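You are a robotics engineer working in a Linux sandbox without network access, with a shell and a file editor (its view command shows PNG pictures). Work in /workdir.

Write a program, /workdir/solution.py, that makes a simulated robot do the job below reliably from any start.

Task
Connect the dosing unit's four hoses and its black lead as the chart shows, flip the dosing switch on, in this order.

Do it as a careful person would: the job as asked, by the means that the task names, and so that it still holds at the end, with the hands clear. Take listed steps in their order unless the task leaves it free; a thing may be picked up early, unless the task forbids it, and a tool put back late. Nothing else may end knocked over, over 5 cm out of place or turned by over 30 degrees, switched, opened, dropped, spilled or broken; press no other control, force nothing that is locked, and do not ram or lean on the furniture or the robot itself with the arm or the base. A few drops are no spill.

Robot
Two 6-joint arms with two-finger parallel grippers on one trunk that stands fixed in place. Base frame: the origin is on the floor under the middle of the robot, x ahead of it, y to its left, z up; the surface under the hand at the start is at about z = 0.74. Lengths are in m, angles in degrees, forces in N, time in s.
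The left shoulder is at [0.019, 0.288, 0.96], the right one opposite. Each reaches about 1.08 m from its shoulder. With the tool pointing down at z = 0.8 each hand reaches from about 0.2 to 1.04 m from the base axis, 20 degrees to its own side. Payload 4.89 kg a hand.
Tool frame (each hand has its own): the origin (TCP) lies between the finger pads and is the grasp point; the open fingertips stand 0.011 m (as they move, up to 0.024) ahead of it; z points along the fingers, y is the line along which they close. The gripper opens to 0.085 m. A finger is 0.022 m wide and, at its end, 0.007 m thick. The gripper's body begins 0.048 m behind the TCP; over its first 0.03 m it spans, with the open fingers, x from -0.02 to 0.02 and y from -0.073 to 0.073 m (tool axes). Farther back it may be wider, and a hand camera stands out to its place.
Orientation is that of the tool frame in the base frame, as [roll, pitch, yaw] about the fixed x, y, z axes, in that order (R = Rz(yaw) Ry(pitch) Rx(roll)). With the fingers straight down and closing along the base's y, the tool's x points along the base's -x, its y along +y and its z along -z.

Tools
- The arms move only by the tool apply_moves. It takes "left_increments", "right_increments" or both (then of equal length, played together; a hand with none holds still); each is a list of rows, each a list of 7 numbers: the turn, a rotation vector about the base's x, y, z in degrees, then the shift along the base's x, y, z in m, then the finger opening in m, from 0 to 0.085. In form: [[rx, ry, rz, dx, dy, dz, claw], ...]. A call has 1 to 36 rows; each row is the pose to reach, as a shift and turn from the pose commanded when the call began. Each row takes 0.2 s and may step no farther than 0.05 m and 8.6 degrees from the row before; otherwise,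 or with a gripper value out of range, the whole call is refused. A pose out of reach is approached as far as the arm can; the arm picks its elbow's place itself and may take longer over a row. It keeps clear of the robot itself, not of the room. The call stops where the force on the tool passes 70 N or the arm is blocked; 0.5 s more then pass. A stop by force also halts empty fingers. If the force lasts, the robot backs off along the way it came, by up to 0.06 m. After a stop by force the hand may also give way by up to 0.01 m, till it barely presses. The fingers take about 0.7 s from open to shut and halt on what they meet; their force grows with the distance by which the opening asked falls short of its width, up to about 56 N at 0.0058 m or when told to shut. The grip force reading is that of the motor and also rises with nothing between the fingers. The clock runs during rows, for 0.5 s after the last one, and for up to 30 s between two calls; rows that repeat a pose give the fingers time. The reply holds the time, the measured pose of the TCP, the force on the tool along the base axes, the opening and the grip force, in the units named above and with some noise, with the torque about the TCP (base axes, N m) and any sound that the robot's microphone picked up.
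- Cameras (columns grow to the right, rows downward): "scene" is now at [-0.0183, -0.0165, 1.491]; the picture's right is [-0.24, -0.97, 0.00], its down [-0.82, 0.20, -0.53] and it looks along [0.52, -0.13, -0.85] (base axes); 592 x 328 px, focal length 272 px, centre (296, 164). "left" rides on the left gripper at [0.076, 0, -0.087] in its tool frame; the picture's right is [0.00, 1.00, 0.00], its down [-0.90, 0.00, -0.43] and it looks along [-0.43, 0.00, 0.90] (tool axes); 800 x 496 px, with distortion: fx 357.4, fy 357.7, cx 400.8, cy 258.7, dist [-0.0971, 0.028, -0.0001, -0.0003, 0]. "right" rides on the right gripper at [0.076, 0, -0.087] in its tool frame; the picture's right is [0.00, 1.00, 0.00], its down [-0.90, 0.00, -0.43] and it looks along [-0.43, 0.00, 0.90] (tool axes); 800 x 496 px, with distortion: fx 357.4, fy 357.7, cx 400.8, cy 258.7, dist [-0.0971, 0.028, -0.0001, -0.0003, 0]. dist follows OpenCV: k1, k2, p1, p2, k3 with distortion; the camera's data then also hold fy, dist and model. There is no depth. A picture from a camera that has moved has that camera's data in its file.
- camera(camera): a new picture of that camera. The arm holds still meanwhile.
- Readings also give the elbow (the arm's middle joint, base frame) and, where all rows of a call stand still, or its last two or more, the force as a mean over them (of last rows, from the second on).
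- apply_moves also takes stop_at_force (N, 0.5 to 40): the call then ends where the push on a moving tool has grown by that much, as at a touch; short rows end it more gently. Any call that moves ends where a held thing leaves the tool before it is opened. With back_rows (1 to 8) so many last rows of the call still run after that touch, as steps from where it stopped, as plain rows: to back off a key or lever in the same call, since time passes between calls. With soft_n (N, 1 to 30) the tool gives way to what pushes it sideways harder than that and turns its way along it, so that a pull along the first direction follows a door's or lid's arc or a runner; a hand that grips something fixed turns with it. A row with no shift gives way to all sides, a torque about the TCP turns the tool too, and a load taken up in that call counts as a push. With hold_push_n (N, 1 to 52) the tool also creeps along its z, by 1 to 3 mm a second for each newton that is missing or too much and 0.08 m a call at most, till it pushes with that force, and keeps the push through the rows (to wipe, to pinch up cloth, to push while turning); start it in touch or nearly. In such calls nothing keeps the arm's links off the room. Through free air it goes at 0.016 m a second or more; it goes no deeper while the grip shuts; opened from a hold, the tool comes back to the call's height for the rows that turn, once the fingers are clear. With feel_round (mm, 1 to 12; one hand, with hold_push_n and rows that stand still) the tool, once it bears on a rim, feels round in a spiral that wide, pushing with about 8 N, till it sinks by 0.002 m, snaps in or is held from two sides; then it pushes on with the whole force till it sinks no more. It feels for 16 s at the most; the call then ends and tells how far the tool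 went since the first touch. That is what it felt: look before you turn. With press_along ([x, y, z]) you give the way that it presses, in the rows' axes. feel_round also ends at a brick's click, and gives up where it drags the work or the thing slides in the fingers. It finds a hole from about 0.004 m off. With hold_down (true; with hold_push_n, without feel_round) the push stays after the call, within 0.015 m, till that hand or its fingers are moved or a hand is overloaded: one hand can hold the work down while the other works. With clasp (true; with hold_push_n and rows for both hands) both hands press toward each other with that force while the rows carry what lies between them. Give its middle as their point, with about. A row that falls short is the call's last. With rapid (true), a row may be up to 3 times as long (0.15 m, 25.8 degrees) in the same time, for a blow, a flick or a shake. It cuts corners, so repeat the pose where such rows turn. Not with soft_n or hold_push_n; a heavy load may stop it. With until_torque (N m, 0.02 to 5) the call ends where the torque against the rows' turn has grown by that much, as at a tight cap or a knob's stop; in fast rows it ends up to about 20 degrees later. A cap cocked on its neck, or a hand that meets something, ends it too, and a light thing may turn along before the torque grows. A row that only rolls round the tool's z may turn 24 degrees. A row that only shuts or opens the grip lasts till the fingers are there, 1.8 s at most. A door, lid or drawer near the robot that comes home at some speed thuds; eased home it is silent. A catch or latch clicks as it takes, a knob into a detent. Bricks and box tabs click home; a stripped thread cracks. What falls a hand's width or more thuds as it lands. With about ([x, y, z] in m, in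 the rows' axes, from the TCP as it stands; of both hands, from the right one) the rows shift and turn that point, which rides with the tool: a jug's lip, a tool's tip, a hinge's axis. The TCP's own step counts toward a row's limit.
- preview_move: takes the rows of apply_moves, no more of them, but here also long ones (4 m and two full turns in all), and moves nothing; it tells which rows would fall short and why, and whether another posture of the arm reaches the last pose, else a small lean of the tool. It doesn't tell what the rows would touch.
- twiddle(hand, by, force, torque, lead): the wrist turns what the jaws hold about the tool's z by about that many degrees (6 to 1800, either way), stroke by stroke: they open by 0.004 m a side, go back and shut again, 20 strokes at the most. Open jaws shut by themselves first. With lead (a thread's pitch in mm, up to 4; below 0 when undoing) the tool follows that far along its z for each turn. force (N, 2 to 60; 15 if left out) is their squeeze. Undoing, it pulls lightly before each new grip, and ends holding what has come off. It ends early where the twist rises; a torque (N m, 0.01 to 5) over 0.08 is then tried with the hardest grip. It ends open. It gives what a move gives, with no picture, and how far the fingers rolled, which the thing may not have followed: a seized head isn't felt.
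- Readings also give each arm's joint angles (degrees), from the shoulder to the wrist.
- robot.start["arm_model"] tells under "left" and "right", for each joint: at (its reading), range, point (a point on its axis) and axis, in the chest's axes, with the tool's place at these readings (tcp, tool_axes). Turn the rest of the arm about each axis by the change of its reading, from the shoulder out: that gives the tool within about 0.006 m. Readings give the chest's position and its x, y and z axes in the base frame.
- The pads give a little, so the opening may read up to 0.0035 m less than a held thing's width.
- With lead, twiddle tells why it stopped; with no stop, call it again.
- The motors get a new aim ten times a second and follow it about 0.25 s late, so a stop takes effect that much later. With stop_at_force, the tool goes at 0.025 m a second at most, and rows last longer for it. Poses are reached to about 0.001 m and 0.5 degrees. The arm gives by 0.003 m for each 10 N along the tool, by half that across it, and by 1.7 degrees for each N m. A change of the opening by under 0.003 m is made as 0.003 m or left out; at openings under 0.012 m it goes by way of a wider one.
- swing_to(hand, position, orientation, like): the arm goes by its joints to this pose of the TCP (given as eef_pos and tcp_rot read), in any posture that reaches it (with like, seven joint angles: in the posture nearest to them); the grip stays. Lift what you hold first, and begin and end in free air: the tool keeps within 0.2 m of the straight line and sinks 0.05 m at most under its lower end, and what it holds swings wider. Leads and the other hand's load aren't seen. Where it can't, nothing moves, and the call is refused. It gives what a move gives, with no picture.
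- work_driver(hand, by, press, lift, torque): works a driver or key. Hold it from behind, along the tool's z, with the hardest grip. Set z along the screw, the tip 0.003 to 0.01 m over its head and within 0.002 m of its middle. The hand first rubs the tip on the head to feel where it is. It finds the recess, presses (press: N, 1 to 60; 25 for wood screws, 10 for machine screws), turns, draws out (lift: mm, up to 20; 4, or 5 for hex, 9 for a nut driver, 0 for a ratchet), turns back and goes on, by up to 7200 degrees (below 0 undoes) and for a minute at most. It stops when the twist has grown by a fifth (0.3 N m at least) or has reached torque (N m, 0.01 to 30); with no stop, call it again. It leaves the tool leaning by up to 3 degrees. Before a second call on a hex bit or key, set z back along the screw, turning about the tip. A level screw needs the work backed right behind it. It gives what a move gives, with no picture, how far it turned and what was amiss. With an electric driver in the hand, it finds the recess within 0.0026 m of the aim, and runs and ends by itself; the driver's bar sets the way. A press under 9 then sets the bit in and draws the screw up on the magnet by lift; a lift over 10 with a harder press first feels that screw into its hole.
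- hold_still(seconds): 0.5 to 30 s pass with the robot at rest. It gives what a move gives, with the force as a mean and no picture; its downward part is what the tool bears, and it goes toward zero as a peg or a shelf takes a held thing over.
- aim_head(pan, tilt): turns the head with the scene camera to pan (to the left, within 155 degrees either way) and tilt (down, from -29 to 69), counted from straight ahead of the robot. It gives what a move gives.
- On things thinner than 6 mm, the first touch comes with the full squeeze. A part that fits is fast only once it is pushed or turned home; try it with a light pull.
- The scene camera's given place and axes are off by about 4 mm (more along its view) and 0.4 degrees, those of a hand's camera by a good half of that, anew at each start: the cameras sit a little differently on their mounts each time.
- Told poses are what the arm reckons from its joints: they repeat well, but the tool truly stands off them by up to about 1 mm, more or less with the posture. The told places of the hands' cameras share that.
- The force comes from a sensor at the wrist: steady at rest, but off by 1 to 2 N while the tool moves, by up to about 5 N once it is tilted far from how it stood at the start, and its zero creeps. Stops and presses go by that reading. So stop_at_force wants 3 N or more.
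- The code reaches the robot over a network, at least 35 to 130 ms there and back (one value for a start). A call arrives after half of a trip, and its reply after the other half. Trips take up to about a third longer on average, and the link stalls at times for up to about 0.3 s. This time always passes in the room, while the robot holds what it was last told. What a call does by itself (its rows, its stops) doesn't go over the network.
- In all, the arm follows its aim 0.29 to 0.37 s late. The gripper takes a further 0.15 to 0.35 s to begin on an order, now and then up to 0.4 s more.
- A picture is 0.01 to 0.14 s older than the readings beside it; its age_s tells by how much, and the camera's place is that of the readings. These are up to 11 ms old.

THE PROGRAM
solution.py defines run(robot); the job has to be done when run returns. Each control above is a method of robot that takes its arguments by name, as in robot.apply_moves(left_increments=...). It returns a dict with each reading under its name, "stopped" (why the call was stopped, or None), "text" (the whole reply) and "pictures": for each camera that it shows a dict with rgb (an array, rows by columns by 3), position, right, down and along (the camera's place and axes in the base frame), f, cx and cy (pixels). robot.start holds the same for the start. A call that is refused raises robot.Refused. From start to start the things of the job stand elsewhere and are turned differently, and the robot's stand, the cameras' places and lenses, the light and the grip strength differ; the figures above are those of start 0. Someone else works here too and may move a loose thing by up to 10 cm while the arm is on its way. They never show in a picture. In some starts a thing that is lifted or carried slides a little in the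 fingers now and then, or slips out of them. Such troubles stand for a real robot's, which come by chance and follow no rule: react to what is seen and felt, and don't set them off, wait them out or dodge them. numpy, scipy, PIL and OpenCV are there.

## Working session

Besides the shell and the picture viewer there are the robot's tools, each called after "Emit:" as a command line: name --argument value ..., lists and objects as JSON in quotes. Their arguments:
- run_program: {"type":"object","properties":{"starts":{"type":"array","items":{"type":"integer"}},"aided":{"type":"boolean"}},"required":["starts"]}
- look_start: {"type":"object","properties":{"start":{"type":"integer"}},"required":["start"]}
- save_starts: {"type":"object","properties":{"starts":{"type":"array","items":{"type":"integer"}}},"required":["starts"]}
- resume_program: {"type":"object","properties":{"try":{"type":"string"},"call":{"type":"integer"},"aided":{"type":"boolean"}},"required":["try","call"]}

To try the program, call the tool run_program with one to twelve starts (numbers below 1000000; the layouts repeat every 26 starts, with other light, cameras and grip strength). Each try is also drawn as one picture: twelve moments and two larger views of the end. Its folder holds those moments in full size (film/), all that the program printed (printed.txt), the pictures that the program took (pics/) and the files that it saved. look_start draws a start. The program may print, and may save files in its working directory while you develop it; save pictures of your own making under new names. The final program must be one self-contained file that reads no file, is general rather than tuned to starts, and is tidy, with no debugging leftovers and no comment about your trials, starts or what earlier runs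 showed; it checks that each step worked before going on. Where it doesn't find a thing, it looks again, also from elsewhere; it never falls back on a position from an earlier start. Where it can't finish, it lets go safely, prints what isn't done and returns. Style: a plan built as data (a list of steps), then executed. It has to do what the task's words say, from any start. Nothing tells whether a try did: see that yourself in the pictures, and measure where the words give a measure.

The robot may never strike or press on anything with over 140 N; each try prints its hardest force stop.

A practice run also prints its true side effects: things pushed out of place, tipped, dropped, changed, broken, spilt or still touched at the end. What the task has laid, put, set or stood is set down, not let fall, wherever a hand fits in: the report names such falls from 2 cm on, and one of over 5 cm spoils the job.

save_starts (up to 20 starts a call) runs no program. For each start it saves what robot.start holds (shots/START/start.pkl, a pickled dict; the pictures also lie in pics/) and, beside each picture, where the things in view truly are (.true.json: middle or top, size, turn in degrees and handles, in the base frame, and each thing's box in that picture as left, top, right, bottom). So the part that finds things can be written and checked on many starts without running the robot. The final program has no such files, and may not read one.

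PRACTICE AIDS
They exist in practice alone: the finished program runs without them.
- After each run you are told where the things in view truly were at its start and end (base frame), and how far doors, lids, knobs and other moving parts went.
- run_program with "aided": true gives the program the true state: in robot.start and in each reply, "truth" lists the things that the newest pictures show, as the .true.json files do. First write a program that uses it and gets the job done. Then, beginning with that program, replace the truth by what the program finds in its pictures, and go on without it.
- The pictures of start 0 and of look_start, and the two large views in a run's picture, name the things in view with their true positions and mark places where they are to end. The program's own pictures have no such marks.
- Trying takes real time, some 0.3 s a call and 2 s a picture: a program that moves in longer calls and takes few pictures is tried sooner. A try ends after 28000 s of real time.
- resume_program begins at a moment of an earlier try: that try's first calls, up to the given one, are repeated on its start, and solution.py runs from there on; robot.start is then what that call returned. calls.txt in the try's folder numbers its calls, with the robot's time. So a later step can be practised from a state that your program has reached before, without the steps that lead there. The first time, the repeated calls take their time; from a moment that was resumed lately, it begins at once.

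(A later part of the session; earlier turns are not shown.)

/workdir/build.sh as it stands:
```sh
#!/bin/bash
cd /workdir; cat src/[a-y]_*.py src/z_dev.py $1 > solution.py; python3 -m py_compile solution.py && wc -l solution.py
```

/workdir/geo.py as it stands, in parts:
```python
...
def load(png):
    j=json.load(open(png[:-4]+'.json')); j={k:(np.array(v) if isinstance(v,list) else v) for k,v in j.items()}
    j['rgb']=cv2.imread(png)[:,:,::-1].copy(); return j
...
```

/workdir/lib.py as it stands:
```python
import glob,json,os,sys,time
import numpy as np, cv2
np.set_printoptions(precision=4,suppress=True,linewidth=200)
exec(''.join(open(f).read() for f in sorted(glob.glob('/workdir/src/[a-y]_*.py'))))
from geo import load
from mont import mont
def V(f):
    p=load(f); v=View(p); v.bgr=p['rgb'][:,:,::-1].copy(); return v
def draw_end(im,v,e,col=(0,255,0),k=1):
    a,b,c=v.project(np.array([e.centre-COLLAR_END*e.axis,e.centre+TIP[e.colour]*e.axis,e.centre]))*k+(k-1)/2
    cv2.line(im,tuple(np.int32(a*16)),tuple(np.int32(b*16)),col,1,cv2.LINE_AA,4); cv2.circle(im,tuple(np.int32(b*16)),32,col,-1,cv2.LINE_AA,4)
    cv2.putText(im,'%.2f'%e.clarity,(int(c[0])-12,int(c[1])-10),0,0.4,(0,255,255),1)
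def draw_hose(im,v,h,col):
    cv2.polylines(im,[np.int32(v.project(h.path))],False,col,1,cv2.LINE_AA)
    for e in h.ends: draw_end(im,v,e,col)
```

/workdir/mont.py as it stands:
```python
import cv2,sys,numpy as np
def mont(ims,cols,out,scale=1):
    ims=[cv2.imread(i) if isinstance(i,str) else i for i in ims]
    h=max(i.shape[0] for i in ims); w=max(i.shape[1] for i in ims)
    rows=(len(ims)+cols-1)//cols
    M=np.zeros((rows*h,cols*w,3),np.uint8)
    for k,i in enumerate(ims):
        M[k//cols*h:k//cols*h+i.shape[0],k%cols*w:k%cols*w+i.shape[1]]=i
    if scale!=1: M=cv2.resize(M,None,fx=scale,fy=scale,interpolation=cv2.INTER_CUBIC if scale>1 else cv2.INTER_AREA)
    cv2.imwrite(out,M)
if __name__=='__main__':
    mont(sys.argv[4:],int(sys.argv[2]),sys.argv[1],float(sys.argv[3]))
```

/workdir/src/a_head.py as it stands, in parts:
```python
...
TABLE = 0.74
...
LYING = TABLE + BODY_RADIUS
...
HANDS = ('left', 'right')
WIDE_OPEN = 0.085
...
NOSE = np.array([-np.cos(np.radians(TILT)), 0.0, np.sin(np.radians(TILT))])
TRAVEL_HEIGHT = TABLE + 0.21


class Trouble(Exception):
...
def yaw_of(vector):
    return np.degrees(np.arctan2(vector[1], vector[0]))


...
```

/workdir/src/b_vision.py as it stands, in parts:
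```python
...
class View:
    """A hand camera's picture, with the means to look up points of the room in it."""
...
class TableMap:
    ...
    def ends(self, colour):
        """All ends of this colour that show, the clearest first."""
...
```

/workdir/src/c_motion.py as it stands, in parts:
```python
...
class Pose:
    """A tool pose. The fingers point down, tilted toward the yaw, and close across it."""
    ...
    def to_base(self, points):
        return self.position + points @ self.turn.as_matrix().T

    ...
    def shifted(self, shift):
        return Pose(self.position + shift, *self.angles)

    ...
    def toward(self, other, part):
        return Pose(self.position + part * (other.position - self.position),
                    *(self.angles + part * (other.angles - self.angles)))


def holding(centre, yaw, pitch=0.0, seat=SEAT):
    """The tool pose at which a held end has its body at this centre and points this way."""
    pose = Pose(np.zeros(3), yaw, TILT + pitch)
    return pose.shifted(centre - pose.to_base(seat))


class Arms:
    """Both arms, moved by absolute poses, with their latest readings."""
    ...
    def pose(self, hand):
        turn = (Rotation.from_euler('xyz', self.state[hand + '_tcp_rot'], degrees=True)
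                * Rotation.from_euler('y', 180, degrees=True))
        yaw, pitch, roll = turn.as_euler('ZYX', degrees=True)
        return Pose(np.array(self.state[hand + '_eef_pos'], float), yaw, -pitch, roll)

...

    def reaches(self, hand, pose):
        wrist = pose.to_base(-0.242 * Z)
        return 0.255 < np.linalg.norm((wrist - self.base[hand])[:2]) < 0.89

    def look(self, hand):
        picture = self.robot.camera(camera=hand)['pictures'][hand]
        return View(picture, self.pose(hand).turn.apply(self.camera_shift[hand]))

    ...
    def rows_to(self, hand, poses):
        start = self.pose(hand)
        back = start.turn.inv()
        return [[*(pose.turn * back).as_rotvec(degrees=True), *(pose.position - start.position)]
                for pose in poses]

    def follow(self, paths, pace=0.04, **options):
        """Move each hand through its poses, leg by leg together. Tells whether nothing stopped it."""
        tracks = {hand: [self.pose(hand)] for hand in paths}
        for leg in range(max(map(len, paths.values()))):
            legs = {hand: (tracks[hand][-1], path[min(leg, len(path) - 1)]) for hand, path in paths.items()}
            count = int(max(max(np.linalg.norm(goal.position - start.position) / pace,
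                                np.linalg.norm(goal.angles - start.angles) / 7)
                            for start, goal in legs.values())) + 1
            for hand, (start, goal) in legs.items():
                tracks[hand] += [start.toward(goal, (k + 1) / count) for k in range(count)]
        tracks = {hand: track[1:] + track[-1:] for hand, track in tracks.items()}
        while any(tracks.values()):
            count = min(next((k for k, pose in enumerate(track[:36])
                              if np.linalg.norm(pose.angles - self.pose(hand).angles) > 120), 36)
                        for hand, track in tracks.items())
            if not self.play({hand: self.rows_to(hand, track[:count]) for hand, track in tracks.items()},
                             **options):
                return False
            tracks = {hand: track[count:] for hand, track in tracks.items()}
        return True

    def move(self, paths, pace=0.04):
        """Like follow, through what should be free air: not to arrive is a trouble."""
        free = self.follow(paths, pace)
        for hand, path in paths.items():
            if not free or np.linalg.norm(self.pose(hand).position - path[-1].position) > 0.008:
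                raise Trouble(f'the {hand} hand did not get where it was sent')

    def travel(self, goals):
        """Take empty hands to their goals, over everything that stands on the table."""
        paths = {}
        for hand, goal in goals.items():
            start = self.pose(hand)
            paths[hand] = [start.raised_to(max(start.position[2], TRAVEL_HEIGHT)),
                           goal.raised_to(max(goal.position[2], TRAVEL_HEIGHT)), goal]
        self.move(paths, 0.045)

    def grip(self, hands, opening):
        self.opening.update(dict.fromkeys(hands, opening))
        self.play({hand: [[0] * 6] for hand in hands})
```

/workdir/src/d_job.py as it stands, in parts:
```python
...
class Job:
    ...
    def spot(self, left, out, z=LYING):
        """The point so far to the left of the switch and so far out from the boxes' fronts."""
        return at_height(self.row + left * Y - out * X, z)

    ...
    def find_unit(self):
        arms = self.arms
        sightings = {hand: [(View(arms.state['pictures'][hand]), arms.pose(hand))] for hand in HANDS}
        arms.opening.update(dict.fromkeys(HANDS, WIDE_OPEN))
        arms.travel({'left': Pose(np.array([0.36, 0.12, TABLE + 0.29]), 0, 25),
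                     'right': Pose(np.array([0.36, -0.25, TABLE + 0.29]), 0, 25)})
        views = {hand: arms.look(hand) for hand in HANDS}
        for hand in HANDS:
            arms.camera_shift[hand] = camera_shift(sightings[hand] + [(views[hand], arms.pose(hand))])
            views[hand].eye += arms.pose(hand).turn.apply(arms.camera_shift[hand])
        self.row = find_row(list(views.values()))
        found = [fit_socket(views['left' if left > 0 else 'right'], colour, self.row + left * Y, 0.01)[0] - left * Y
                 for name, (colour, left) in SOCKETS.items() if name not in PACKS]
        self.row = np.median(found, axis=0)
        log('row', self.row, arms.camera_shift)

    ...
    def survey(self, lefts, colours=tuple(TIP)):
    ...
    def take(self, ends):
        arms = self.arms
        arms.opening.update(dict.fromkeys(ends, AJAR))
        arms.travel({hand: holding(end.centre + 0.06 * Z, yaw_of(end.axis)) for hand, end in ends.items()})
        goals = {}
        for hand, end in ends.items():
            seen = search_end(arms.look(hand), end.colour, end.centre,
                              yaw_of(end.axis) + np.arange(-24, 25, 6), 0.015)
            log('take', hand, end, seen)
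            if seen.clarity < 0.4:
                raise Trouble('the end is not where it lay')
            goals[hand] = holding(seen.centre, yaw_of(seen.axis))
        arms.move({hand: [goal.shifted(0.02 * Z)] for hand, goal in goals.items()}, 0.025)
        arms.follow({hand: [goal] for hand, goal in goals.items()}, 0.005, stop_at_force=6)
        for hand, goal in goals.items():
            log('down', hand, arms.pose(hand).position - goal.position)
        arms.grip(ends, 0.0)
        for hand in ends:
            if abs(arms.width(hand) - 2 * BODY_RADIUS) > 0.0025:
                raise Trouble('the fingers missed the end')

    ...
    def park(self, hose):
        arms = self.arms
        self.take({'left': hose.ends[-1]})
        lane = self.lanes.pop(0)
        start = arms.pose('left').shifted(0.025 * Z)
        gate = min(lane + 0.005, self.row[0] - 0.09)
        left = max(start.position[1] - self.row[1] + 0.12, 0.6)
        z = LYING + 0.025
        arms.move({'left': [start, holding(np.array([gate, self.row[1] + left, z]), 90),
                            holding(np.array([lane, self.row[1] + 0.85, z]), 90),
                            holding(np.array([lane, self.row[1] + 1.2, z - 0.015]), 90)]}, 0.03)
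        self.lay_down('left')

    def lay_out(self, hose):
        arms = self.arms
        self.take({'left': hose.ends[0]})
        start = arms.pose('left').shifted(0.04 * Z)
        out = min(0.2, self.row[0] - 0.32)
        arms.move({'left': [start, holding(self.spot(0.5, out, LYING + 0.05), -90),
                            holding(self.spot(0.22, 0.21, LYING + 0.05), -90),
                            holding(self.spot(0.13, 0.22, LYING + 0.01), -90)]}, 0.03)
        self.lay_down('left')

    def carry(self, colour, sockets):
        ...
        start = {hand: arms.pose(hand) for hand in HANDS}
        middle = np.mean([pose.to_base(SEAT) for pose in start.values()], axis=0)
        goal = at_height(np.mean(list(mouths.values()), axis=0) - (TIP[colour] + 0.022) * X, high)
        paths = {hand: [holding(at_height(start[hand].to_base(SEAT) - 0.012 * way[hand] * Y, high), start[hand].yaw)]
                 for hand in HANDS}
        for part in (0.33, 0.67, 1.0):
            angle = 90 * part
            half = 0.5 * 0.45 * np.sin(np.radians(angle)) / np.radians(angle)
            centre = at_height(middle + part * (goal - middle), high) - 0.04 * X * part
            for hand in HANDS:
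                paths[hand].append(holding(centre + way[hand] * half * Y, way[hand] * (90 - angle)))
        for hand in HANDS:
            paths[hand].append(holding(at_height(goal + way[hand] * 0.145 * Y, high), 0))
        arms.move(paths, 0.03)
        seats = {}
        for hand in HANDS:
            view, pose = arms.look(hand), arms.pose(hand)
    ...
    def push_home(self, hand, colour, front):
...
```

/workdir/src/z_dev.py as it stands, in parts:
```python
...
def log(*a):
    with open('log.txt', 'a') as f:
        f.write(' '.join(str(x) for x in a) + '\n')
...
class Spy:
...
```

Emit:
run_program --starts '[0,7]'

```text
start 0: the program ran to its end; ended at 145 s after 55 calls; force stops 0; side effects: none; picture: runs/011_start0/film.png
truly, at the start (base frame, m): red hose middle [0.405, -0.058, 0.747]; red coupling middle [0.475, 0.158, 0.749], turned 153.0 degrees; red coupling middle [0.416, -0.286, 0.748], turned 12.0 degrees; blue hose middle [0.418, -0.037, 0.744]; blue coupling middle [0.408, 0.196, 0.748], turned -1.0 degrees; blue coupling middle [0.442, -0.27, 0.748], turned 11.0 degrees; red hose middle [0.313, 0.043, 0.744]; red coupling middle [0.321, 0.276, 0.748], turned -2.0 degrees; red coupling middle [0.306, -0.191, 0.748], turned 178.0 degrees; blue hose middle [0.362, -0.17, 0.744]; blue coupling middle [0.386, 0.063, 0.748], turned -2.0 degrees; blue coupling middle [0.332, -0.402, 0.748], turned 173.0 degrees; black lead middle [0.274, -0.067, 0.744]; black plug middle [0.258, 0.174, 0.748], turned -176.0 degrees; black plug middle [0.289, -0.308, 0.748], turned 4.0 degrees; dosing switch middle [0.566, -0.164, 0.857], turned to 0.0 degrees (shut 0.0, open 90.0)
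truly, at the end (base frame, m): red hose middle [0.384, 0.42, 0.745]; red coupling middle [0.404, 0.652, 0.754], turned 161.0 degrees; red coupling middle [0.377, 0.187, 0.749], turned 0.0 degrees; blue hose middle [0.389, 0.804, 0.744]; blue coupling middle [0.406, 0.572, 0.749], turned 29.0 degrees; red hose middle [0.442, 0.805, 0.746]; red coupling middle [0.436, 0.571, 0.749], turned -4.0 degrees; blue hose middle [0.506, 0.805, 0.744]; blue coupling middle [0.489, 0.572, 0.749], turned 176.0 degrees; black lead middle [0.561, 0.807, 0.744]; black plug middle [0.528, 0.568, 0.749], turned -9.0 degrees; dosing switch middle [0.566, -0.164, 0.857], turned to 0.0 degrees (shut 0.0, open 90.0); rinse aid pack middle [0.564, 0.144, 0.822], turned -90.0 degrees; detergent pack middle [0.564, 0.245, 0.822], turned -90.0 degrees; trap lid middle [0.635, -0.635, 0.756], turned 180.0 degrees
truly, parts that move: dosing switch turns from 0 (shut) to 90 (open) degrees: 0 at the start, 0 to 0 on the way, 0 at the end
done 55 144.7 226.0636444091797

start 7: the program ran to its end; ended at 140 s after 56 calls; force stops 0; side effects: none; picture: runs/011_start7/film.png
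truly, at the start (base frame, m): red hose middle [0.434, 0.031, 0.744]; red coupling middle [0.409, 0.263, 0.748], turned 14.0 degrees; red coupling middle [0.457, -0.202, 0.748], turned -174.0 degrees; blue hose middle [0.329, 0.05, 0.744]; blue coupling middle [0.314, 0.283, 0.748], turned 4.0 degrees; blue coupling middle [0.343, -0.183, 0.748], turned 11.0 degrees; red hose middle [0.283, 0.025, 0.744]; red coupling middle [0.272, 0.258, 0.748], turned 4.0 degrees; red coupling middle [0.287, -0.209, 0.748], turned 177.0 degrees; blue hose middle [0.377, -0.054, 0.744]; blue coupling middle [0.359, 0.179, 0.748], turned 18.0 degrees; blue coupling middle [0.368, -0.287, 0.748], turned 174.0 degrees; black lead middle [0.309, -0.102, 0.744]; black plug middle [0.305, 0.139, 0.748], turned 177.0 degrees; black plug middle [0.321, -0.344, 0.748], turned 2.0 degrees; dosing switch middle [0.566, -0.114, 0.857], turned to 0.0 degrees (shut 0.0, open 90.0)
truly, at the end (base frame, m): red hose middle [0.434, 0.031, 0.744]; red coupling middle [0.409, 0.263, 0.748], turned 8.0 degrees; red coupling middle [0.457, -0.202, 0.749], turned -173.0 degrees; blue hose middle [0.383, 0.856, 0.744]; blue coupling middle [0.38, 0.622, 0.749], turned 0.0 degrees; red hose middle [0.566, 0.858, 0.744]; red coupling middle [0.54, 0.626, 0.749], turned 172.0 degrees; blue hose middle [0.439, 0.857, 0.744]; blue coupling middle [0.427, 0.624, 0.749], turned 178.0 degrees; black lead middle [0.493, 0.858, 0.744]; black plug middle [0.457, 0.62, 0.749], turned -10.0 degrees; dosing switch middle [0.566, -0.114, 0.857], turned to 0.0 degrees (shut 0.0, open 90.0); rinse aid pack middle [0.564, 0.195, 0.822], turned -90.0 degrees; detergent pack middle [0.564, 0.296, 0.822], turned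 -90.0 degrees; trap lid middle [0.635, -0.585, 0.756], turned 180.0 degrees
truly, parts that move: dosing switch turns from 0 (shut) to 90 (open) degrees: 0 at the start, 0 to 0 on the way, 0 at the end
done 56 139.5 232.87202548980713
```

```bash
cd /workdir; ls runs/011_start0; grep -E "^(row|down|take)" runs/011_start0/log.txt | cut -c1-330; python3 mont.py v/a.png 2 0.8 runs/011_start0/map0{1,2,3,4,5}.png runs/011_start7/map0{1,3,5}.png
```

```text
calls.txt
film
film.png
log.txt
map01.png
map02.png
map03.png
map04.png
map05.png
pics
printed.txt
solution.py
row [ 0.5039 -0.1642  0.7845] {'left': array([-0.0006,  0.0015,  0.0022]), 'right': array([-0.0023, -0.0004,  0.0006])}
take left End(colour='black', centre=array([0.257 , 0.1637, 0.7485]), axis=array([-0.0878,  0.9961,  0.    ]), clarity=0.9441147446632385) End(colour='black', centre=array([0.2555, 0.162 , 0.7485]), axis=array([-0.0776,  0.997 ,  0.    ]), clarity=0.738921582698822)
down left [-0.0001  0.0003 -0.0004]
take left End(colour='blue', centre=array([0.385 , 0.0604, 0.7485]), axis=array([0.0465, 0.9989, 0.    ]), clarity=0.8269519209861755) End(colour='blue', centre=array([0.3833, 0.0605, 0.7485]), axis=array([0.0431, 0.9991, 0.    ]), clarity=0.7343592643737793)
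down left [ 0.0002  0.0003 -0.0004]
take left End(colour='red', centre=array([0.3895, 0.3007, 0.7485]), axis=array([0.1943, 0.9809, 0.    ]), clarity=0.8924928903579712) End(colour='red', centre=array([0.3878, 0.3023, 0.7485]), axis=array([0.1975, 0.9803, 0.    ]), clarity=0.7627931833267212)
down left [ 0.      0.0001 -0.0001]
take left End(colour='blue', centre=array([0.4071, 0.1927, 0.7485]), axis=array([0.0242, 0.9997, 0.    ]), clarity=0.8658292293548584) End(colour='blue', centre=array([0.4058, 0.1934, 0.7485]), axis=array([0.0368, 0.9993, 0.    ]), clarity=0.7390002012252808)
down left [ 0.0006  0.0001 -0.0002]
```

View /workdir/v/a.png

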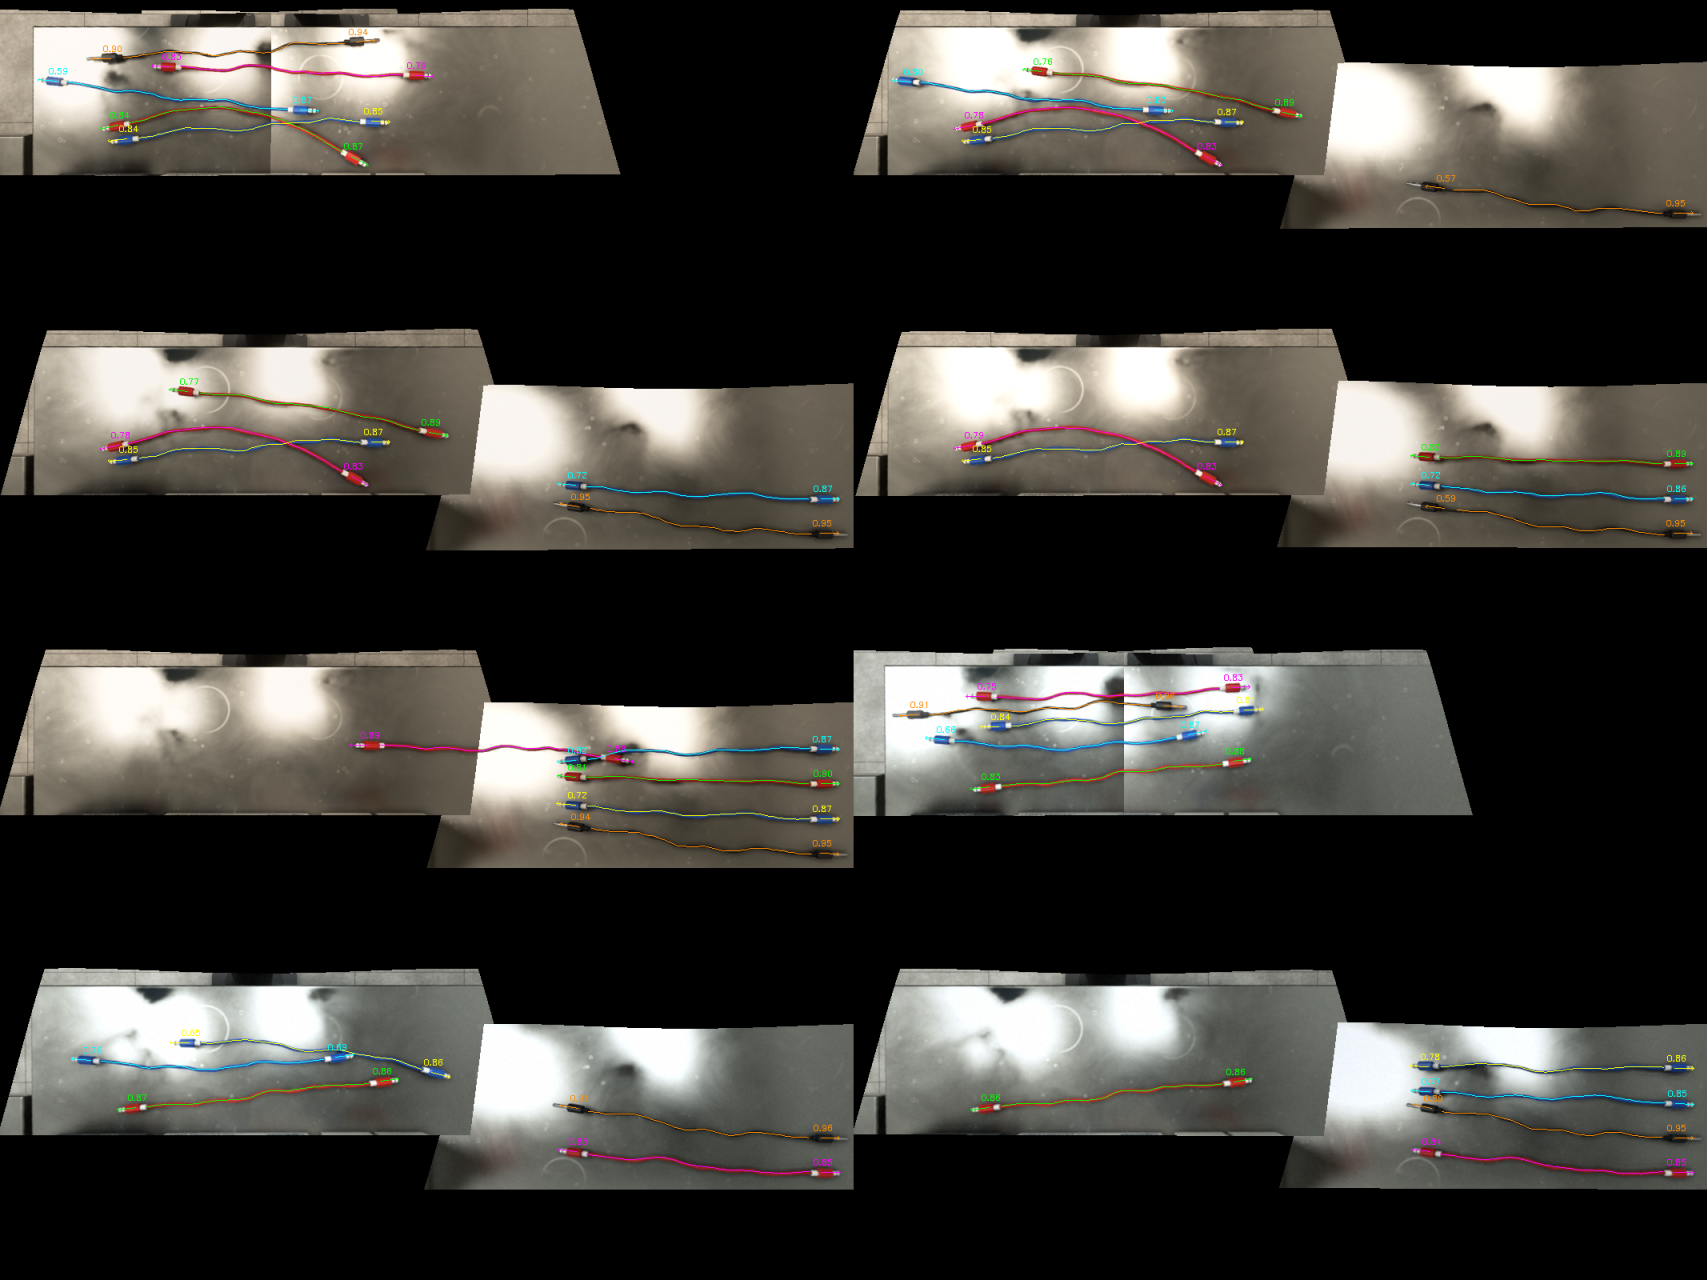

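```bash
cd /workdir; python3 - <<'E'
s=open('src/d_job.py').read()
s=s.replace('''        sightings = {hand: [(View(arms.state['pictures'][hand]), arms.pose(hand))] for hand in HANDS}
        arms.opening.update(dict.fromkeys(HANDS, WIDE_OPEN))
''','''        arms.grip(HANDS, WIDE_OPEN)
        sightings = {hand: [(arms.look(hand), arms.pose(hand))] for hand in HANDS}
''')
s=s.replace("log('take', hand, end, seen)","log('take', hand, end.colour, seen.centre, seen.centre - end.centre, yaw_of(seen.axis), seen.clarity)")
open('src/d_job.py','w').write(s)
E
cat > exp2.py <<'E'
def run(robot):
    robot=Spy(robot)
    j=Job(robot); j.find_unit(); a=j.arms
    H=j.survey([0.15],['red']); j.lanes=[0.32]; j.park(H[0])
    for colour,rs,ls in [('blue','injector RINSE','rinse aid OUT'),('red','injector WASH','detergent OUT')]:
        H=[h for h in j.survey([0.95],[colour]) if len(h.ends)==2]
        j.lay_out(min(H,key=lambda h:h.ends[0].centre[0]))
        H=[h for h in j.survey([0.35],[colour]) if len(h.ends)==2]
        h=min(H,key=lambda h:h.ends[0].centre[1])
        a.travel({'left':Pose(np.array([0.4,0.5,1.0]),45,0)})
        j.take({'right':h.ends[0],'left':h.ends[1]})
        front=j.carry(colour,{'left':ls,'right':rs})
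        robot.camera(camera='scene')
        for hand in ('right','left'): j.push_home(hand,colour,front[hand])
        a.look('left'); a.look('right')
        a.move({h:[a.pose(h).shifted(np.array([-0.015,0,0.05]))] for h in HANDS},0.015)
    j.survey([0.1],['red'])
    print('done',robot.n,j.arms.state['clock'],_time.time()-robot.t0)
E
./build.sh exp2.py
```

```text
784 solution.py
```

Emit:
resume_program --try "011_start7" --call 55

```text
start 7: the program crashed; ended at 160 s after 14 calls; force stops 0; side effects: dose red hose a is still touched; picture: runs/012_start7/film.png
truly, at the start (base frame, m): red hose middle [0.434, 0.031, 0.744]; red coupling middle [0.409, 0.263, 0.748], turned 14.0 degrees; red coupling middle [0.457, -0.202, 0.748], turned -174.0 degrees; blue hose middle [0.329, 0.05, 0.744]; blue coupling middle [0.314, 0.283, 0.748], turned 4.0 degrees; blue coupling middle [0.343, -0.183, 0.748], turned 11.0 degrees; red hose middle [0.283, 0.025, 0.744]; red coupling middle [0.272, 0.258, 0.748], turned 4.0 degrees; red coupling middle [0.287, -0.209, 0.748], turned 177.0 degrees; blue hose middle [0.377, -0.054, 0.744]; blue coupling middle [0.359, 0.179, 0.748], turned 18.0 degrees; blue coupling middle [0.368, -0.287, 0.748], turned 174.0 degrees; black lead middle [0.309, -0.102, 0.744]; black plug middle [0.305, 0.139, 0.748], turned 177.0 degrees; black plug middle [0.321, -0.344, 0.748], turned 2.0 degrees; dosing switch middle [0.566, -0.114, 0.857], turned to 0.0 degrees (shut 0.0, open 90.0)
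truly, at the end (base frame, m): red hose middle [0.359, 0.248, 0.751]; red coupling middle [0.329, 0.477, 0.772], turned -178.0 degrees; red coupling middle [0.414, 0.022, 0.749], turned 16.0 degrees; blue hose middle [0.383, 0.856, 0.744]; blue coupling middle [0.384, 1.089, 0.748], turned 0.0 degrees; blue coupling middle [0.38, 0.622, 0.749], turned 0.0 degrees; red hose middle [0.566, 0.858, 0.744]; blue hose middle [0.439, 0.857, 0.744]; blue coupling middle [0.427, 0.624, 0.749], turned 178.0 degrees; black lead middle [0.493, 0.858, 0.744]; black plug middle [0.457, 0.62, 0.749], turned -10.0 degrees; dosing switch middle [0.566, -0.114, 0.857], turned to 0.0 degrees (shut 0.0, open 90.0); detergent pack middle [0.564, 0.296, 0.822], turned -90.0 degrees; rinse aid pack middle [0.564, 0.195, 0.822], turned -90.0 degrees; trap lid middle [0.635, -0.585, 0.756], turned 180.0 degrees
truly, parts that move: dosing switch turns from 0 (shut) to 90 (open) degrees: 0 at the start, 0 to 0 on the way, 0 at the end
Traceback (most recent call last):
  File "solution.py", line 770, in run
    H=j.survey([0.15],['red']); j.lanes=[0.32]; j.park(H[0])
                                                ~~~~~~^^^^^^
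  File "solution.py", line 651, in park
    arms.move({'left': [start, holding(np.array([gate, self.row[1] + left, z]), 90),
    ~~~~~~~~~^^^^^^^^^^^^^^^^^^^^^^^^^^^^^^^^^^^^^^^^^^^^^^^^^^^^^^^^^^^^^^^^^^^^^^^
  File "solution.py", line 548, in move
    raise Trouble(f'the {hand} hand did not get where it was sent')
<run_path>.Trouble: the left hand did not get where it was sent
```

```bash
cd /workdir; tail -4 runs/012_start7/log.txt | cut -c1-400; python3 - <<'E'
import numpy as np,pickle
from scipy.spatial.transform import Rotation as R
st=pickle.load(open('shots/0/start.pkl','rb')); m=st['arm_model']['left']; print(np.array(m['point']), np.array(m['axis']), m['at'], m['tcp'])
E
```

```text
#12 t156.4 rt16 l [0.4148, 0.2488, 0.7679] [-179.9, 23.0, -82.9] F[0.8, -0.9, 0.9] w0.0304
down left [0.0008 0.0005 0.0005]
#13 t157.7 rt17 l [0.4148, 0.2487, 0.7679] [-179.9, 23.0, -82.9] F[0.8, -0.6, 1.1] w0.0167
#14 t160.3 rt23 l [0.3288, 0.4619, 0.7919] [179.7, 22.7, -90.1] F[0.6, -0.7, 0.7] w0.0167
[[0.06   0.42   0.    ]
 [0.0186 0.2884 0.    ]
 [0.0186 0.2884 0.    ]
 [0.1154 0.3952 0.4207]
 [0.4888 0.2778 0.3993]
 [0.4507 0.1566 0.3993]
 [0.5461 0.1266 0.2993]] [[ 0.000e+00  0.000e+00 -1.000e+00]
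 [ 3.001e-01  9.539e-01  0.000e+00]
 [ 0.000e+00  0.000e+00  0.000e+00]
 [ 3.001e-01  9.539e-01  0.000e+00]
 [-3.001e-01 -9.539e-01  0.000e+00]
 [ 9.539e-01 -3.001e-01  1.000e-04]
 [-1.000e-04  3.000e-04  1.000e+00]] [17.46, 8.16, 0.0, 84.97, 93.14, 89.99, 17.47] [0.5461, 0.1265, 0.1573]
```

View /workdir/runs/012_start7/film.png

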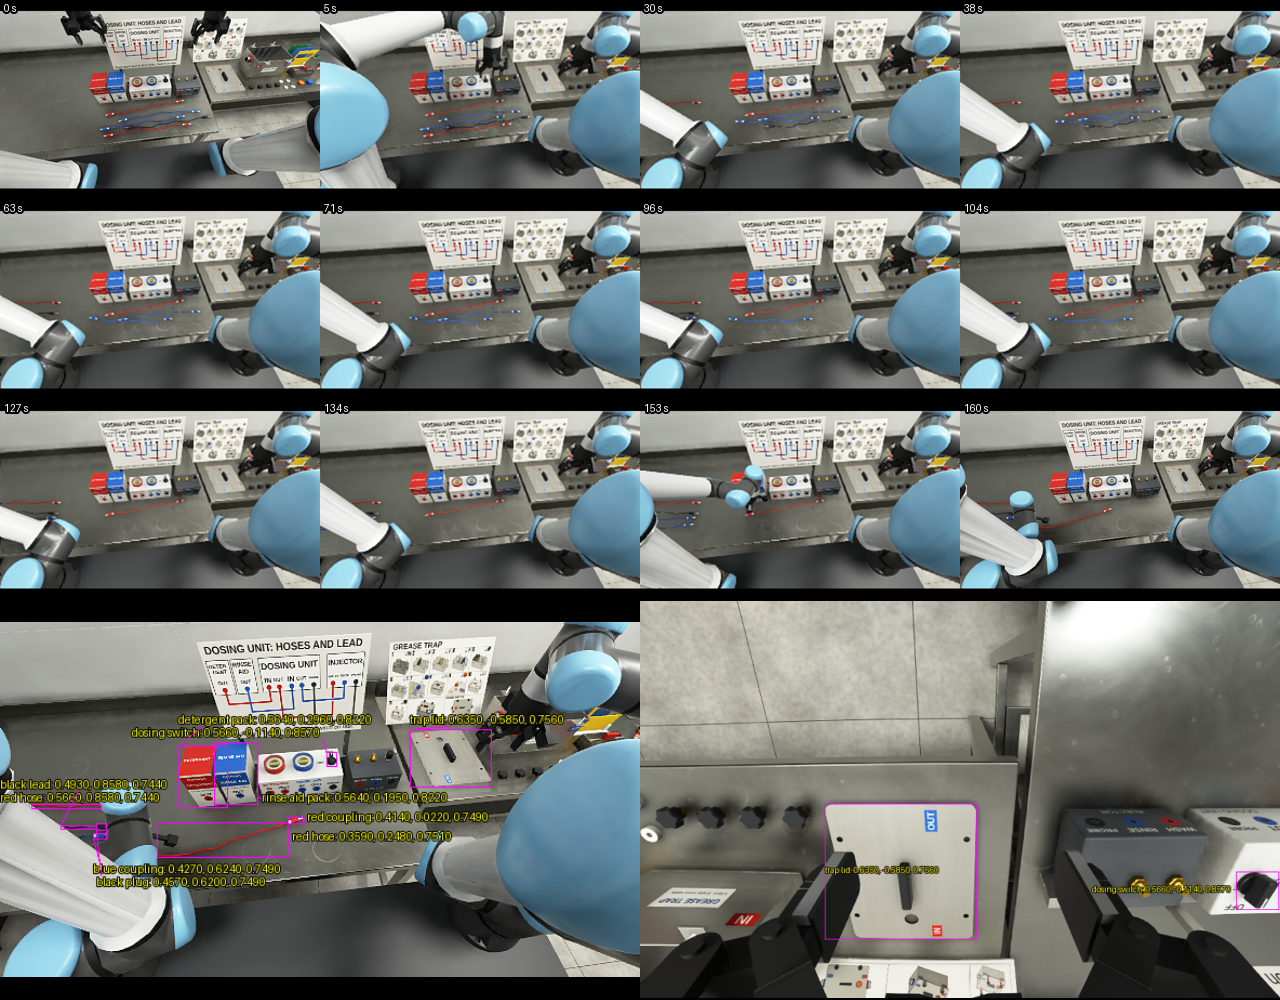

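```bash
cd /workdir; cat > exp3.py <<'E'
def run(robot):
    a=Arms(robot); import re
    def pv(hand,poses):
        rows=[[*map(float,r),0.03] for r in a.rows_to(hand,poses)]
        return robot.preview_move(**{hand+'_increments':rows})
    xs=np.arange(0.42,0.195,-0.01)
    first=True
    for yaw,roll in ((90,0),(-90,0),(0,0),(120,0),(-120,0),(90,20),(90,-20)):
        for y in (0.2,0.3,0.4,0.5,0.6,0.7):
            P=[holding(np.array([x,y,LYING]),yaw) for x in xs]
            for p in P: p.roll=roll
            r=pv('left',P)
            if first: print(r.keys()); first=False
            log(yaw,roll,y,r['text'][:600])
E
./build.sh exp3.py
```

```text
780 solution.py
```

Emit:
run_program --starts '[0]'

```text
start 0: the program ran to its end; ended at 6 s after 42 calls; force stops 0; side effects: none; picture: runs/013_start0/film.png
truly, at the start (base frame, m): red hose middle [0.405, -0.058, 0.747]; red coupling middle [0.475, 0.158, 0.749], turned 153.0 degrees; red coupling middle [0.416, -0.286, 0.748], turned 12.0 degrees; blue hose middle [0.418, -0.037, 0.744]; blue coupling middle [0.408, 0.196, 0.748], turned -1.0 degrees; blue coupling middle [0.442, -0.27, 0.748], turned 11.0 degrees; red hose middle [0.313, 0.043, 0.744]; red coupling middle [0.321, 0.276, 0.748], turned -2.0 degrees; red coupling middle [0.306, -0.191, 0.748], turned 178.0 degrees; blue hose middle [0.362, -0.17, 0.744]; blue coupling middle [0.386, 0.063, 0.748], turned -2.0 degrees; blue coupling middle [0.332, -0.402, 0.748], turned 173.0 degrees; black lead middle [0.274, -0.067, 0.744]; black plug middle [0.258, 0.174, 0.748], turned -176.0 degrees; black plug middle [0.289, -0.308, 0.748], turned 4.0 degrees; dosing switch middle [0.566, -0.164, 0.857], turned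 to 0.0 degrees (shut 0.0, open 90.0)
truly, at the end (base frame, m): red hose middle [0.405, -0.058, 0.747]; red coupling middle [0.475, 0.158, 0.749], turned 153.0 degrees; red coupling middle [0.416, -0.286, 0.748], turned 12.0 degrees; blue hose middle [0.418, -0.037, 0.744]; blue coupling middle [0.408, 0.196, 0.748], turned -1.0 degrees; blue coupling middle [0.442, -0.27, 0.748], turned 11.0 degrees; red hose middle [0.313, 0.043, 0.744]; red coupling middle [0.321, 0.276, 0.748], turned -2.0 degrees; red coupling middle [0.306, -0.191, 0.748], turned 178.0 degrees; blue hose middle [0.362, -0.17, 0.744]; blue coupling middle [0.386, 0.063, 0.748], turned -2.0 degrees; blue coupling middle [0.332, -0.402, 0.748], turned 173.0 degrees; black lead middle [0.274, -0.067, 0.744]; black plug middle [0.258, 0.174, 0.748], turned -176.0 degrees; black plug middle [0.289, -0.308, 0.748], turned 4.0 degrees; dosing switch middle [0.566, -0.164, 0.857], turned to 0.0 degrees (shut 0.0, open 90.0)
truly, parts that move: dosing switch turns from 0 (shut) to 90 (open) degrees: 0 at the start, 0 to 0 on the way, 0 at the end
dict_keys(['stopped', 'text', 'left hand would fall short', 'pictures'])
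```

```bash
cd /workdir; head -c 2600 runs/013_start0/log.txt
```

```text
90 0 0.2 left hand would fall short: row 20, 21, 22, 23 (row 20: the arm would meet the robot's body; short by 0.008 m and 0.0 degrees; no clear posture reaches the last pose from here)
90 0 0.3 left hand would fall short: row 20, 21, 22, 23 (row 20: the arm would meet the robot's body; short by 0.008 m and 0.0 degrees; no clear posture reaches the last pose from here)
90 0 0.4 left hand would fall short: row 13, 14, 15, 16, 17, 18, 19, 20, 21, 22, 23 (row 13: the arm would meet the robot's body; short by 0.01 m and 0.0 degrees; no clear posture reaches the last pose from here)
90 0 0.5 left hand would fall short: row 10, 11, 12, 13, 14, 15, 16, 17, 18, 19, 20, 21, 22, 23 (row 10: the arm would meet the robot's body; short by 0.013 m and 0.0 degrees; no clear posture reaches the last pose from here)
90 0 0.6 left hand would fall short: row 11, 12, 13, 14, 15, 16, 17, 18, 19, 20, 21, 22, 23 (row 11: the arm would meet the robot's body; short by 0.013 m and 0.0 degrees; no clear posture reaches the last pose from here; it does with the tool turned by [-21.0, 20.0, 8.0] degrees about the base axes)
90 0 0.7 left hand would fall short: row 16, 17, 18, 19, 20, 21, 22, 23 (row 16: the arm would meet the robot's body; short by 0.008 m and 0.0 degrees; no clear posture reaches the last pose from here; it does with the tool turned by [0.0, -14.0, -6.0] degrees about the base axes)
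-90 0 0.2 left hand would fall short: row 13, 14, 15, 16, 17, 18, 19, 20, 21, 22, 23 (row 13: the arm would meet the robot's body; short by 0.012 m and 0.0 degrees; no clear posture reaches the last pose from here)
-90 0 0.3 left hand would fall short: row 10, 11, 12, 13, 14, 15, 16, 17, 18, 19, 20, 21, 22, 23 (row 10: the arm would meet the robot's body; short by 0.005 m and 0.0 degrees; no clear posture reaches the last pose from here)
-90 0 0.4 left hand would fall short: row 12, 13, 14, 15, 16, 17, 18, 19, 20, 21, 22, 23 (row 12: the arm would meet the robot's body; short by 0.008 m and 0.0 degrees; no clear posture reaches the last pose from here)
-90 0 0.5 left hand would fall short: row 19, 20, 21, 22, 23 (row 19: the arm would meet the robot's body; short by 0.01 m and 0.0 degrees; no clear posture reaches the last pose from here)
-90 0 0.6 left hand would fall short: row 22, 23 (row 22: joint 6 at its end (1 is at the shoulder); short by 0.007 m and 0.0 degrees; another posture of the arm reaches the last pose)
-90 0 0.7 left hand would fall short: row 22, 23 (row 22: joint 6 at its end (1 is at the shoulder); short by 0.012 m and 1.0 degrees; another posture of the arm reaches
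```

```bash
cd /workdir; python3 - <<'E'
from lib import *
import re
for l in open('runs/013_start0/log.txt'):
    yaw,roll,y=map(float,l.split()[:3]); m=re.search(r'\(row (\d+): ([^;]*);',l)
    if not m: print(yaw,roll,y,'all'); continue
    x=0.42-0.01*(int(m.group(1))-2); p=holding(np.array([x,y,LYING]),yaw); p.roll=roll; w=p.to_base(-0.242*Z)
    print('%4d %3d %.1f lastx %.2f rho %.3f %s'%(yaw,roll,y,x,np.linalg.norm(w[:2]-[0.06,0.42]),m.group(2)[:22]),end=' | ' if y<0.65 else '\n')
E
```

```text
  90   0 0.2 lastx 0.24 rho 0.372 the arm would meet the |   90   0 0.3 lastx 0.24 rho 0.289 the arm would meet the |   90   0 0.4 lastx 0.31 rho 0.280 the arm would meet the |   90   0 0.5 lastx 0.34 rho 0.281 the arm would meet the |   90   0 0.6 lastx 0.33 rho 0.280 the arm would meet the |   90   0 0.7 lastx 0.28 rho 0.281 the arm would meet the
 -90   0 0.2 lastx 0.31 rho 0.275 the arm would meet the |  -90   0 0.3 lastx 0.34 rho 0.280 the arm would meet the |  -90   0 0.4 lastx 0.32 rho 0.274 the arm would meet the |  -90   0 0.5 lastx 0.25 rho 0.266 the arm would meet the |  -90   0 0.6 lastx 0.22 rho 0.327 joint 6 at its end (1  |  -90   0 0.7 lastx 0.22 rho 0.418 joint 6 at its end (1 
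   0   0 0.2 lastx 0.34 rho 0.281 the arm would meet the |    0   0 0.3 lastx 0.42 rho 0.281 the arm would meet the |    0   0 0.4 lastx 0.43 rho 0.265 the arm would meet the |    0   0 0.5 lastx 0.43 rho 0.276 the arm would meet the |    0   0 0.6 lastx 0.39 rho 0.288 the arm would meet the | 0.0 0.0 0.7 all
 120   0 0.2 lastx 0.21 rho 0.372 the arm would meet the |  120   0 0.3 lastx 0.21 rho 0.293 the arm would meet the |  120   0 0.4 lastx 0.26 rho 0.276 the arm would meet the |  120   0 0.5 lastx 0.29 rho 0.283 the arm would meet the |  120   0 0.6 lastx 0.28 rho 0.287 the arm would meet the |  120   0 0.7 lastx 0.22 rho 0.284 the arm would meet the
-120   0 0.2 lastx 0.25 rho 0.275 the arm would meet the | -120   0 0.3 lastx 0.28 rho 0.274 the arm would meet the | -120   0 0.4 lastx 0.26 rho 0.263 the arm would meet the | -120   0 0.5 lastx 0.29 rho 0.331 joint 6 at its end (1  | -120   0 0.6 lastx 0.35 rho 0.437 joint 6 at its end (1  | -120   0 0.7 lastx 0.42 rho 0.555 joint 6 at its end (1 
  90  20 0.2 lastx 0.22 rho 0.402 the arm would meet the |   90  20 0.3 lastx 0.22 rho 0.328 the arm would meet the |   90  20 0.4 lastx 0.22 rho 0.271 the arm would meet the |   90  20 0.5 lastx 0.26 rho 0.283 the arm would meet the |   90  20 0.6 lastx 0.25 rho 0.284 the arm would meet the | 90.0 20.0 0.7 all
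  90 -20 0.2 lastx 0.26 rho 0.341 the arm would meet the |   90 -20 0.3 lastx 0.32 rho 0.283 the arm would meet the |   90 -20 0.4 lastx 0.39 rho 0.275 the arm would meet the |   90 -20 0.5 lastx 0.41 rho 0.268 the arm would meet the |   90 -20 0.6 lastx 0.40 rho 0.269 the arm would meet the |   90 -20 0.7 lastx 0.34 rho 0.267 the arm would meet the
```

```bash
cd /workdir; python3 - <<'E'
s=open('src/c_motion.py').read()
s=s.replace('''    def reaches(self, hand, pose):
        wrist = pose.to_base(-0.242 * Z)
        return 0.255 < np.linalg.norm((wrist - self.base[hand])[:2]) < 0.89
''','''    def wrist(self, hand, pose):
        """Where the wrist stands at this pose, seen from above and from the arm's base."""
        return (pose.to_base(-0.242 * Z) - self.base[hand])[:2]

    def skirt(self, hand, pose):
        """The pose, moved ahead as far as is needed to keep the wrist off the arm's own base."""
        ahead, aside = self.wrist(hand, pose)
        if abs(aside) >= NEAREST_WRIST:
            return pose
        return pose.shifted(max(np.sqrt(NEAREST_WRIST ** 2 - aside ** 2) - ahead, 0) * X)

    def reaches(self, hand, pose):
        return NEAREST_WRIST < np.linalg.norm(self.wrist(hand, pose)) < FARTHEST_WRIST
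''')
s=s.replace("tracks[hand] += [start.toward(goal, (k + 1) / count) for k in range(count)]","tracks[hand] += [self.skirt(hand, start.toward(goal, (k + 1) / count)) for k in range(count)]")
s=s.replace("self.move(paths, 0.045)","self.move(paths)")
open('src/c_motion.py','w').write(s)
s=open('src/a_head.py').read()
s=s.replace("TRAVEL_HEIGHT = TABLE + 0.21\n","TRAVEL_HEIGHT = TABLE + 0.21\nNEAREST_WRIST, FARTHEST_WRIST = 0.287, 0.89\n")
open('src/a_head.py','w').write(s)
s=open('src/d_job.py').read()
s=s.replace("gate = min(lane + 0.005, self.row[0] - 0.09)","gate = 0.40")
s=s.replace('''        out = min(0.2, self.row[0] - 0.32)
        arms.move({'left': [start, holding(self.spot(0.5, out, LYING + 0.05), -90),
                            holding(self.spot(0.22, 0.21, LYING + 0.05), -90),
''','''        out = self.row[0] - 0.41
        arms.move({'left': [start, holding(self.spot(0.52, out, LYING + 0.05), -90),
                            holding(self.spot(0.30, out, LYING + 0.06), -90),
                            holding(self.spot(0.16, 0.21, LYING + 0.05), -90),
''')
s=s.replace(" - 0.04 * X * part","")
open('src/d_job.py','w').write(s)
E
sed -i "s/H=j.survey(\[0.15\],\['red'\]); j.lanes=\[0.32\]; j.park(H\[0\])/H=j.survey([0.15],['red']); j.lanes=[0.30]; j.park(H[0])/; s/for colour,rs,ls in .*/for colour,rs,ls in [('red','injector WASH','detergent OUT'),('blue','injector RINSE','rinse aid OUT')]:/" exp2.py; ./build.sh exp2.py
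```

```text
796 solution.py
```

Emit:
resume_program --try "011_start7" --call 55

```text
start 7: the program crashed; ended at 144 s after 4 calls; force stops 0; side effects: none; picture: runs/014_start7/film.png
truly, at the start (base frame, m): red hose middle [0.434, 0.031, 0.744]; red coupling middle [0.409, 0.263, 0.748], turned 14.0 degrees; red coupling middle [0.457, -0.202, 0.748], turned -174.0 degrees; blue hose middle [0.329, 0.05, 0.744]; blue coupling middle [0.314, 0.283, 0.748], turned 4.0 degrees; blue coupling middle [0.343, -0.183, 0.748], turned 11.0 degrees; red hose middle [0.283, 0.025, 0.744]; red coupling middle [0.272, 0.258, 0.748], turned 4.0 degrees; red coupling middle [0.287, -0.209, 0.748], turned 177.0 degrees; blue hose middle [0.377, -0.054, 0.744]; blue coupling middle [0.359, 0.179, 0.748], turned 18.0 degrees; blue coupling middle [0.368, -0.287, 0.748], turned 174.0 degrees; black lead middle [0.309, -0.102, 0.744]; black plug middle [0.305, 0.139, 0.748], turned 177.0 degrees; black plug middle [0.321, -0.344, 0.748], turned 2.0 degrees; dosing switch middle [0.566, -0.114, 0.857], turned to 0.0 degrees (shut 0.0, open 90.0)
truly, at the end (base frame, m): red hose middle [0.434, 0.031, 0.744]; red coupling middle [0.409, 0.263, 0.748], turned 8.0 degrees; red coupling middle [0.457, -0.202, 0.749], turned -173.0 degrees; blue hose middle [0.383, 0.856, 0.744]; blue coupling middle [0.38, 0.622, 0.749], turned 0.0 degrees; blue hose middle [0.439, 0.857, 0.744]; black lead middle [0.493, 0.858, 0.744]; dosing switch middle [0.566, -0.114, 0.857], turned to 0.0 degrees (shut 0.0, open 90.0); rinse aid pack middle [0.564, 0.195, 0.822], turned -90.0 degrees; detergent pack middle [0.564, 0.296, 0.822], turned -90.0 degrees
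truly, parts that move: dosing switch turns from 0 (shut) to 90 (open) degrees: 0 at the start, 0 to 0 on the way, 0 at the end
Traceback (most recent call last):
  File "solution.py", line 781, in run
    j=Job(robot); j.find_unit(); a=j.arms
                  ~~~~~~~~~~~^^
  File "solution.py", line 595, in find_unit
    arms.travel({'left': Pose(np.array([0.36, 0.12, TABLE + 0.29]), 0, 25),
    ~~~~~~~~~~~^^^^^^^^^^^^^^^^^^^^^^^^^^^^^^^^^^^^^^^^^^^^^^^^^^^^^^^^^^^^
  File "solution.py", line 568, in travel
    self.move(paths)
    ~~~~~~~~~^^^^^^^
  File "solution.py", line 559, in move
    raise Trouble(f'the {hand} hand did not get where it was sent')
<run_path>.Trouble: the right hand did not get where it was sent
```

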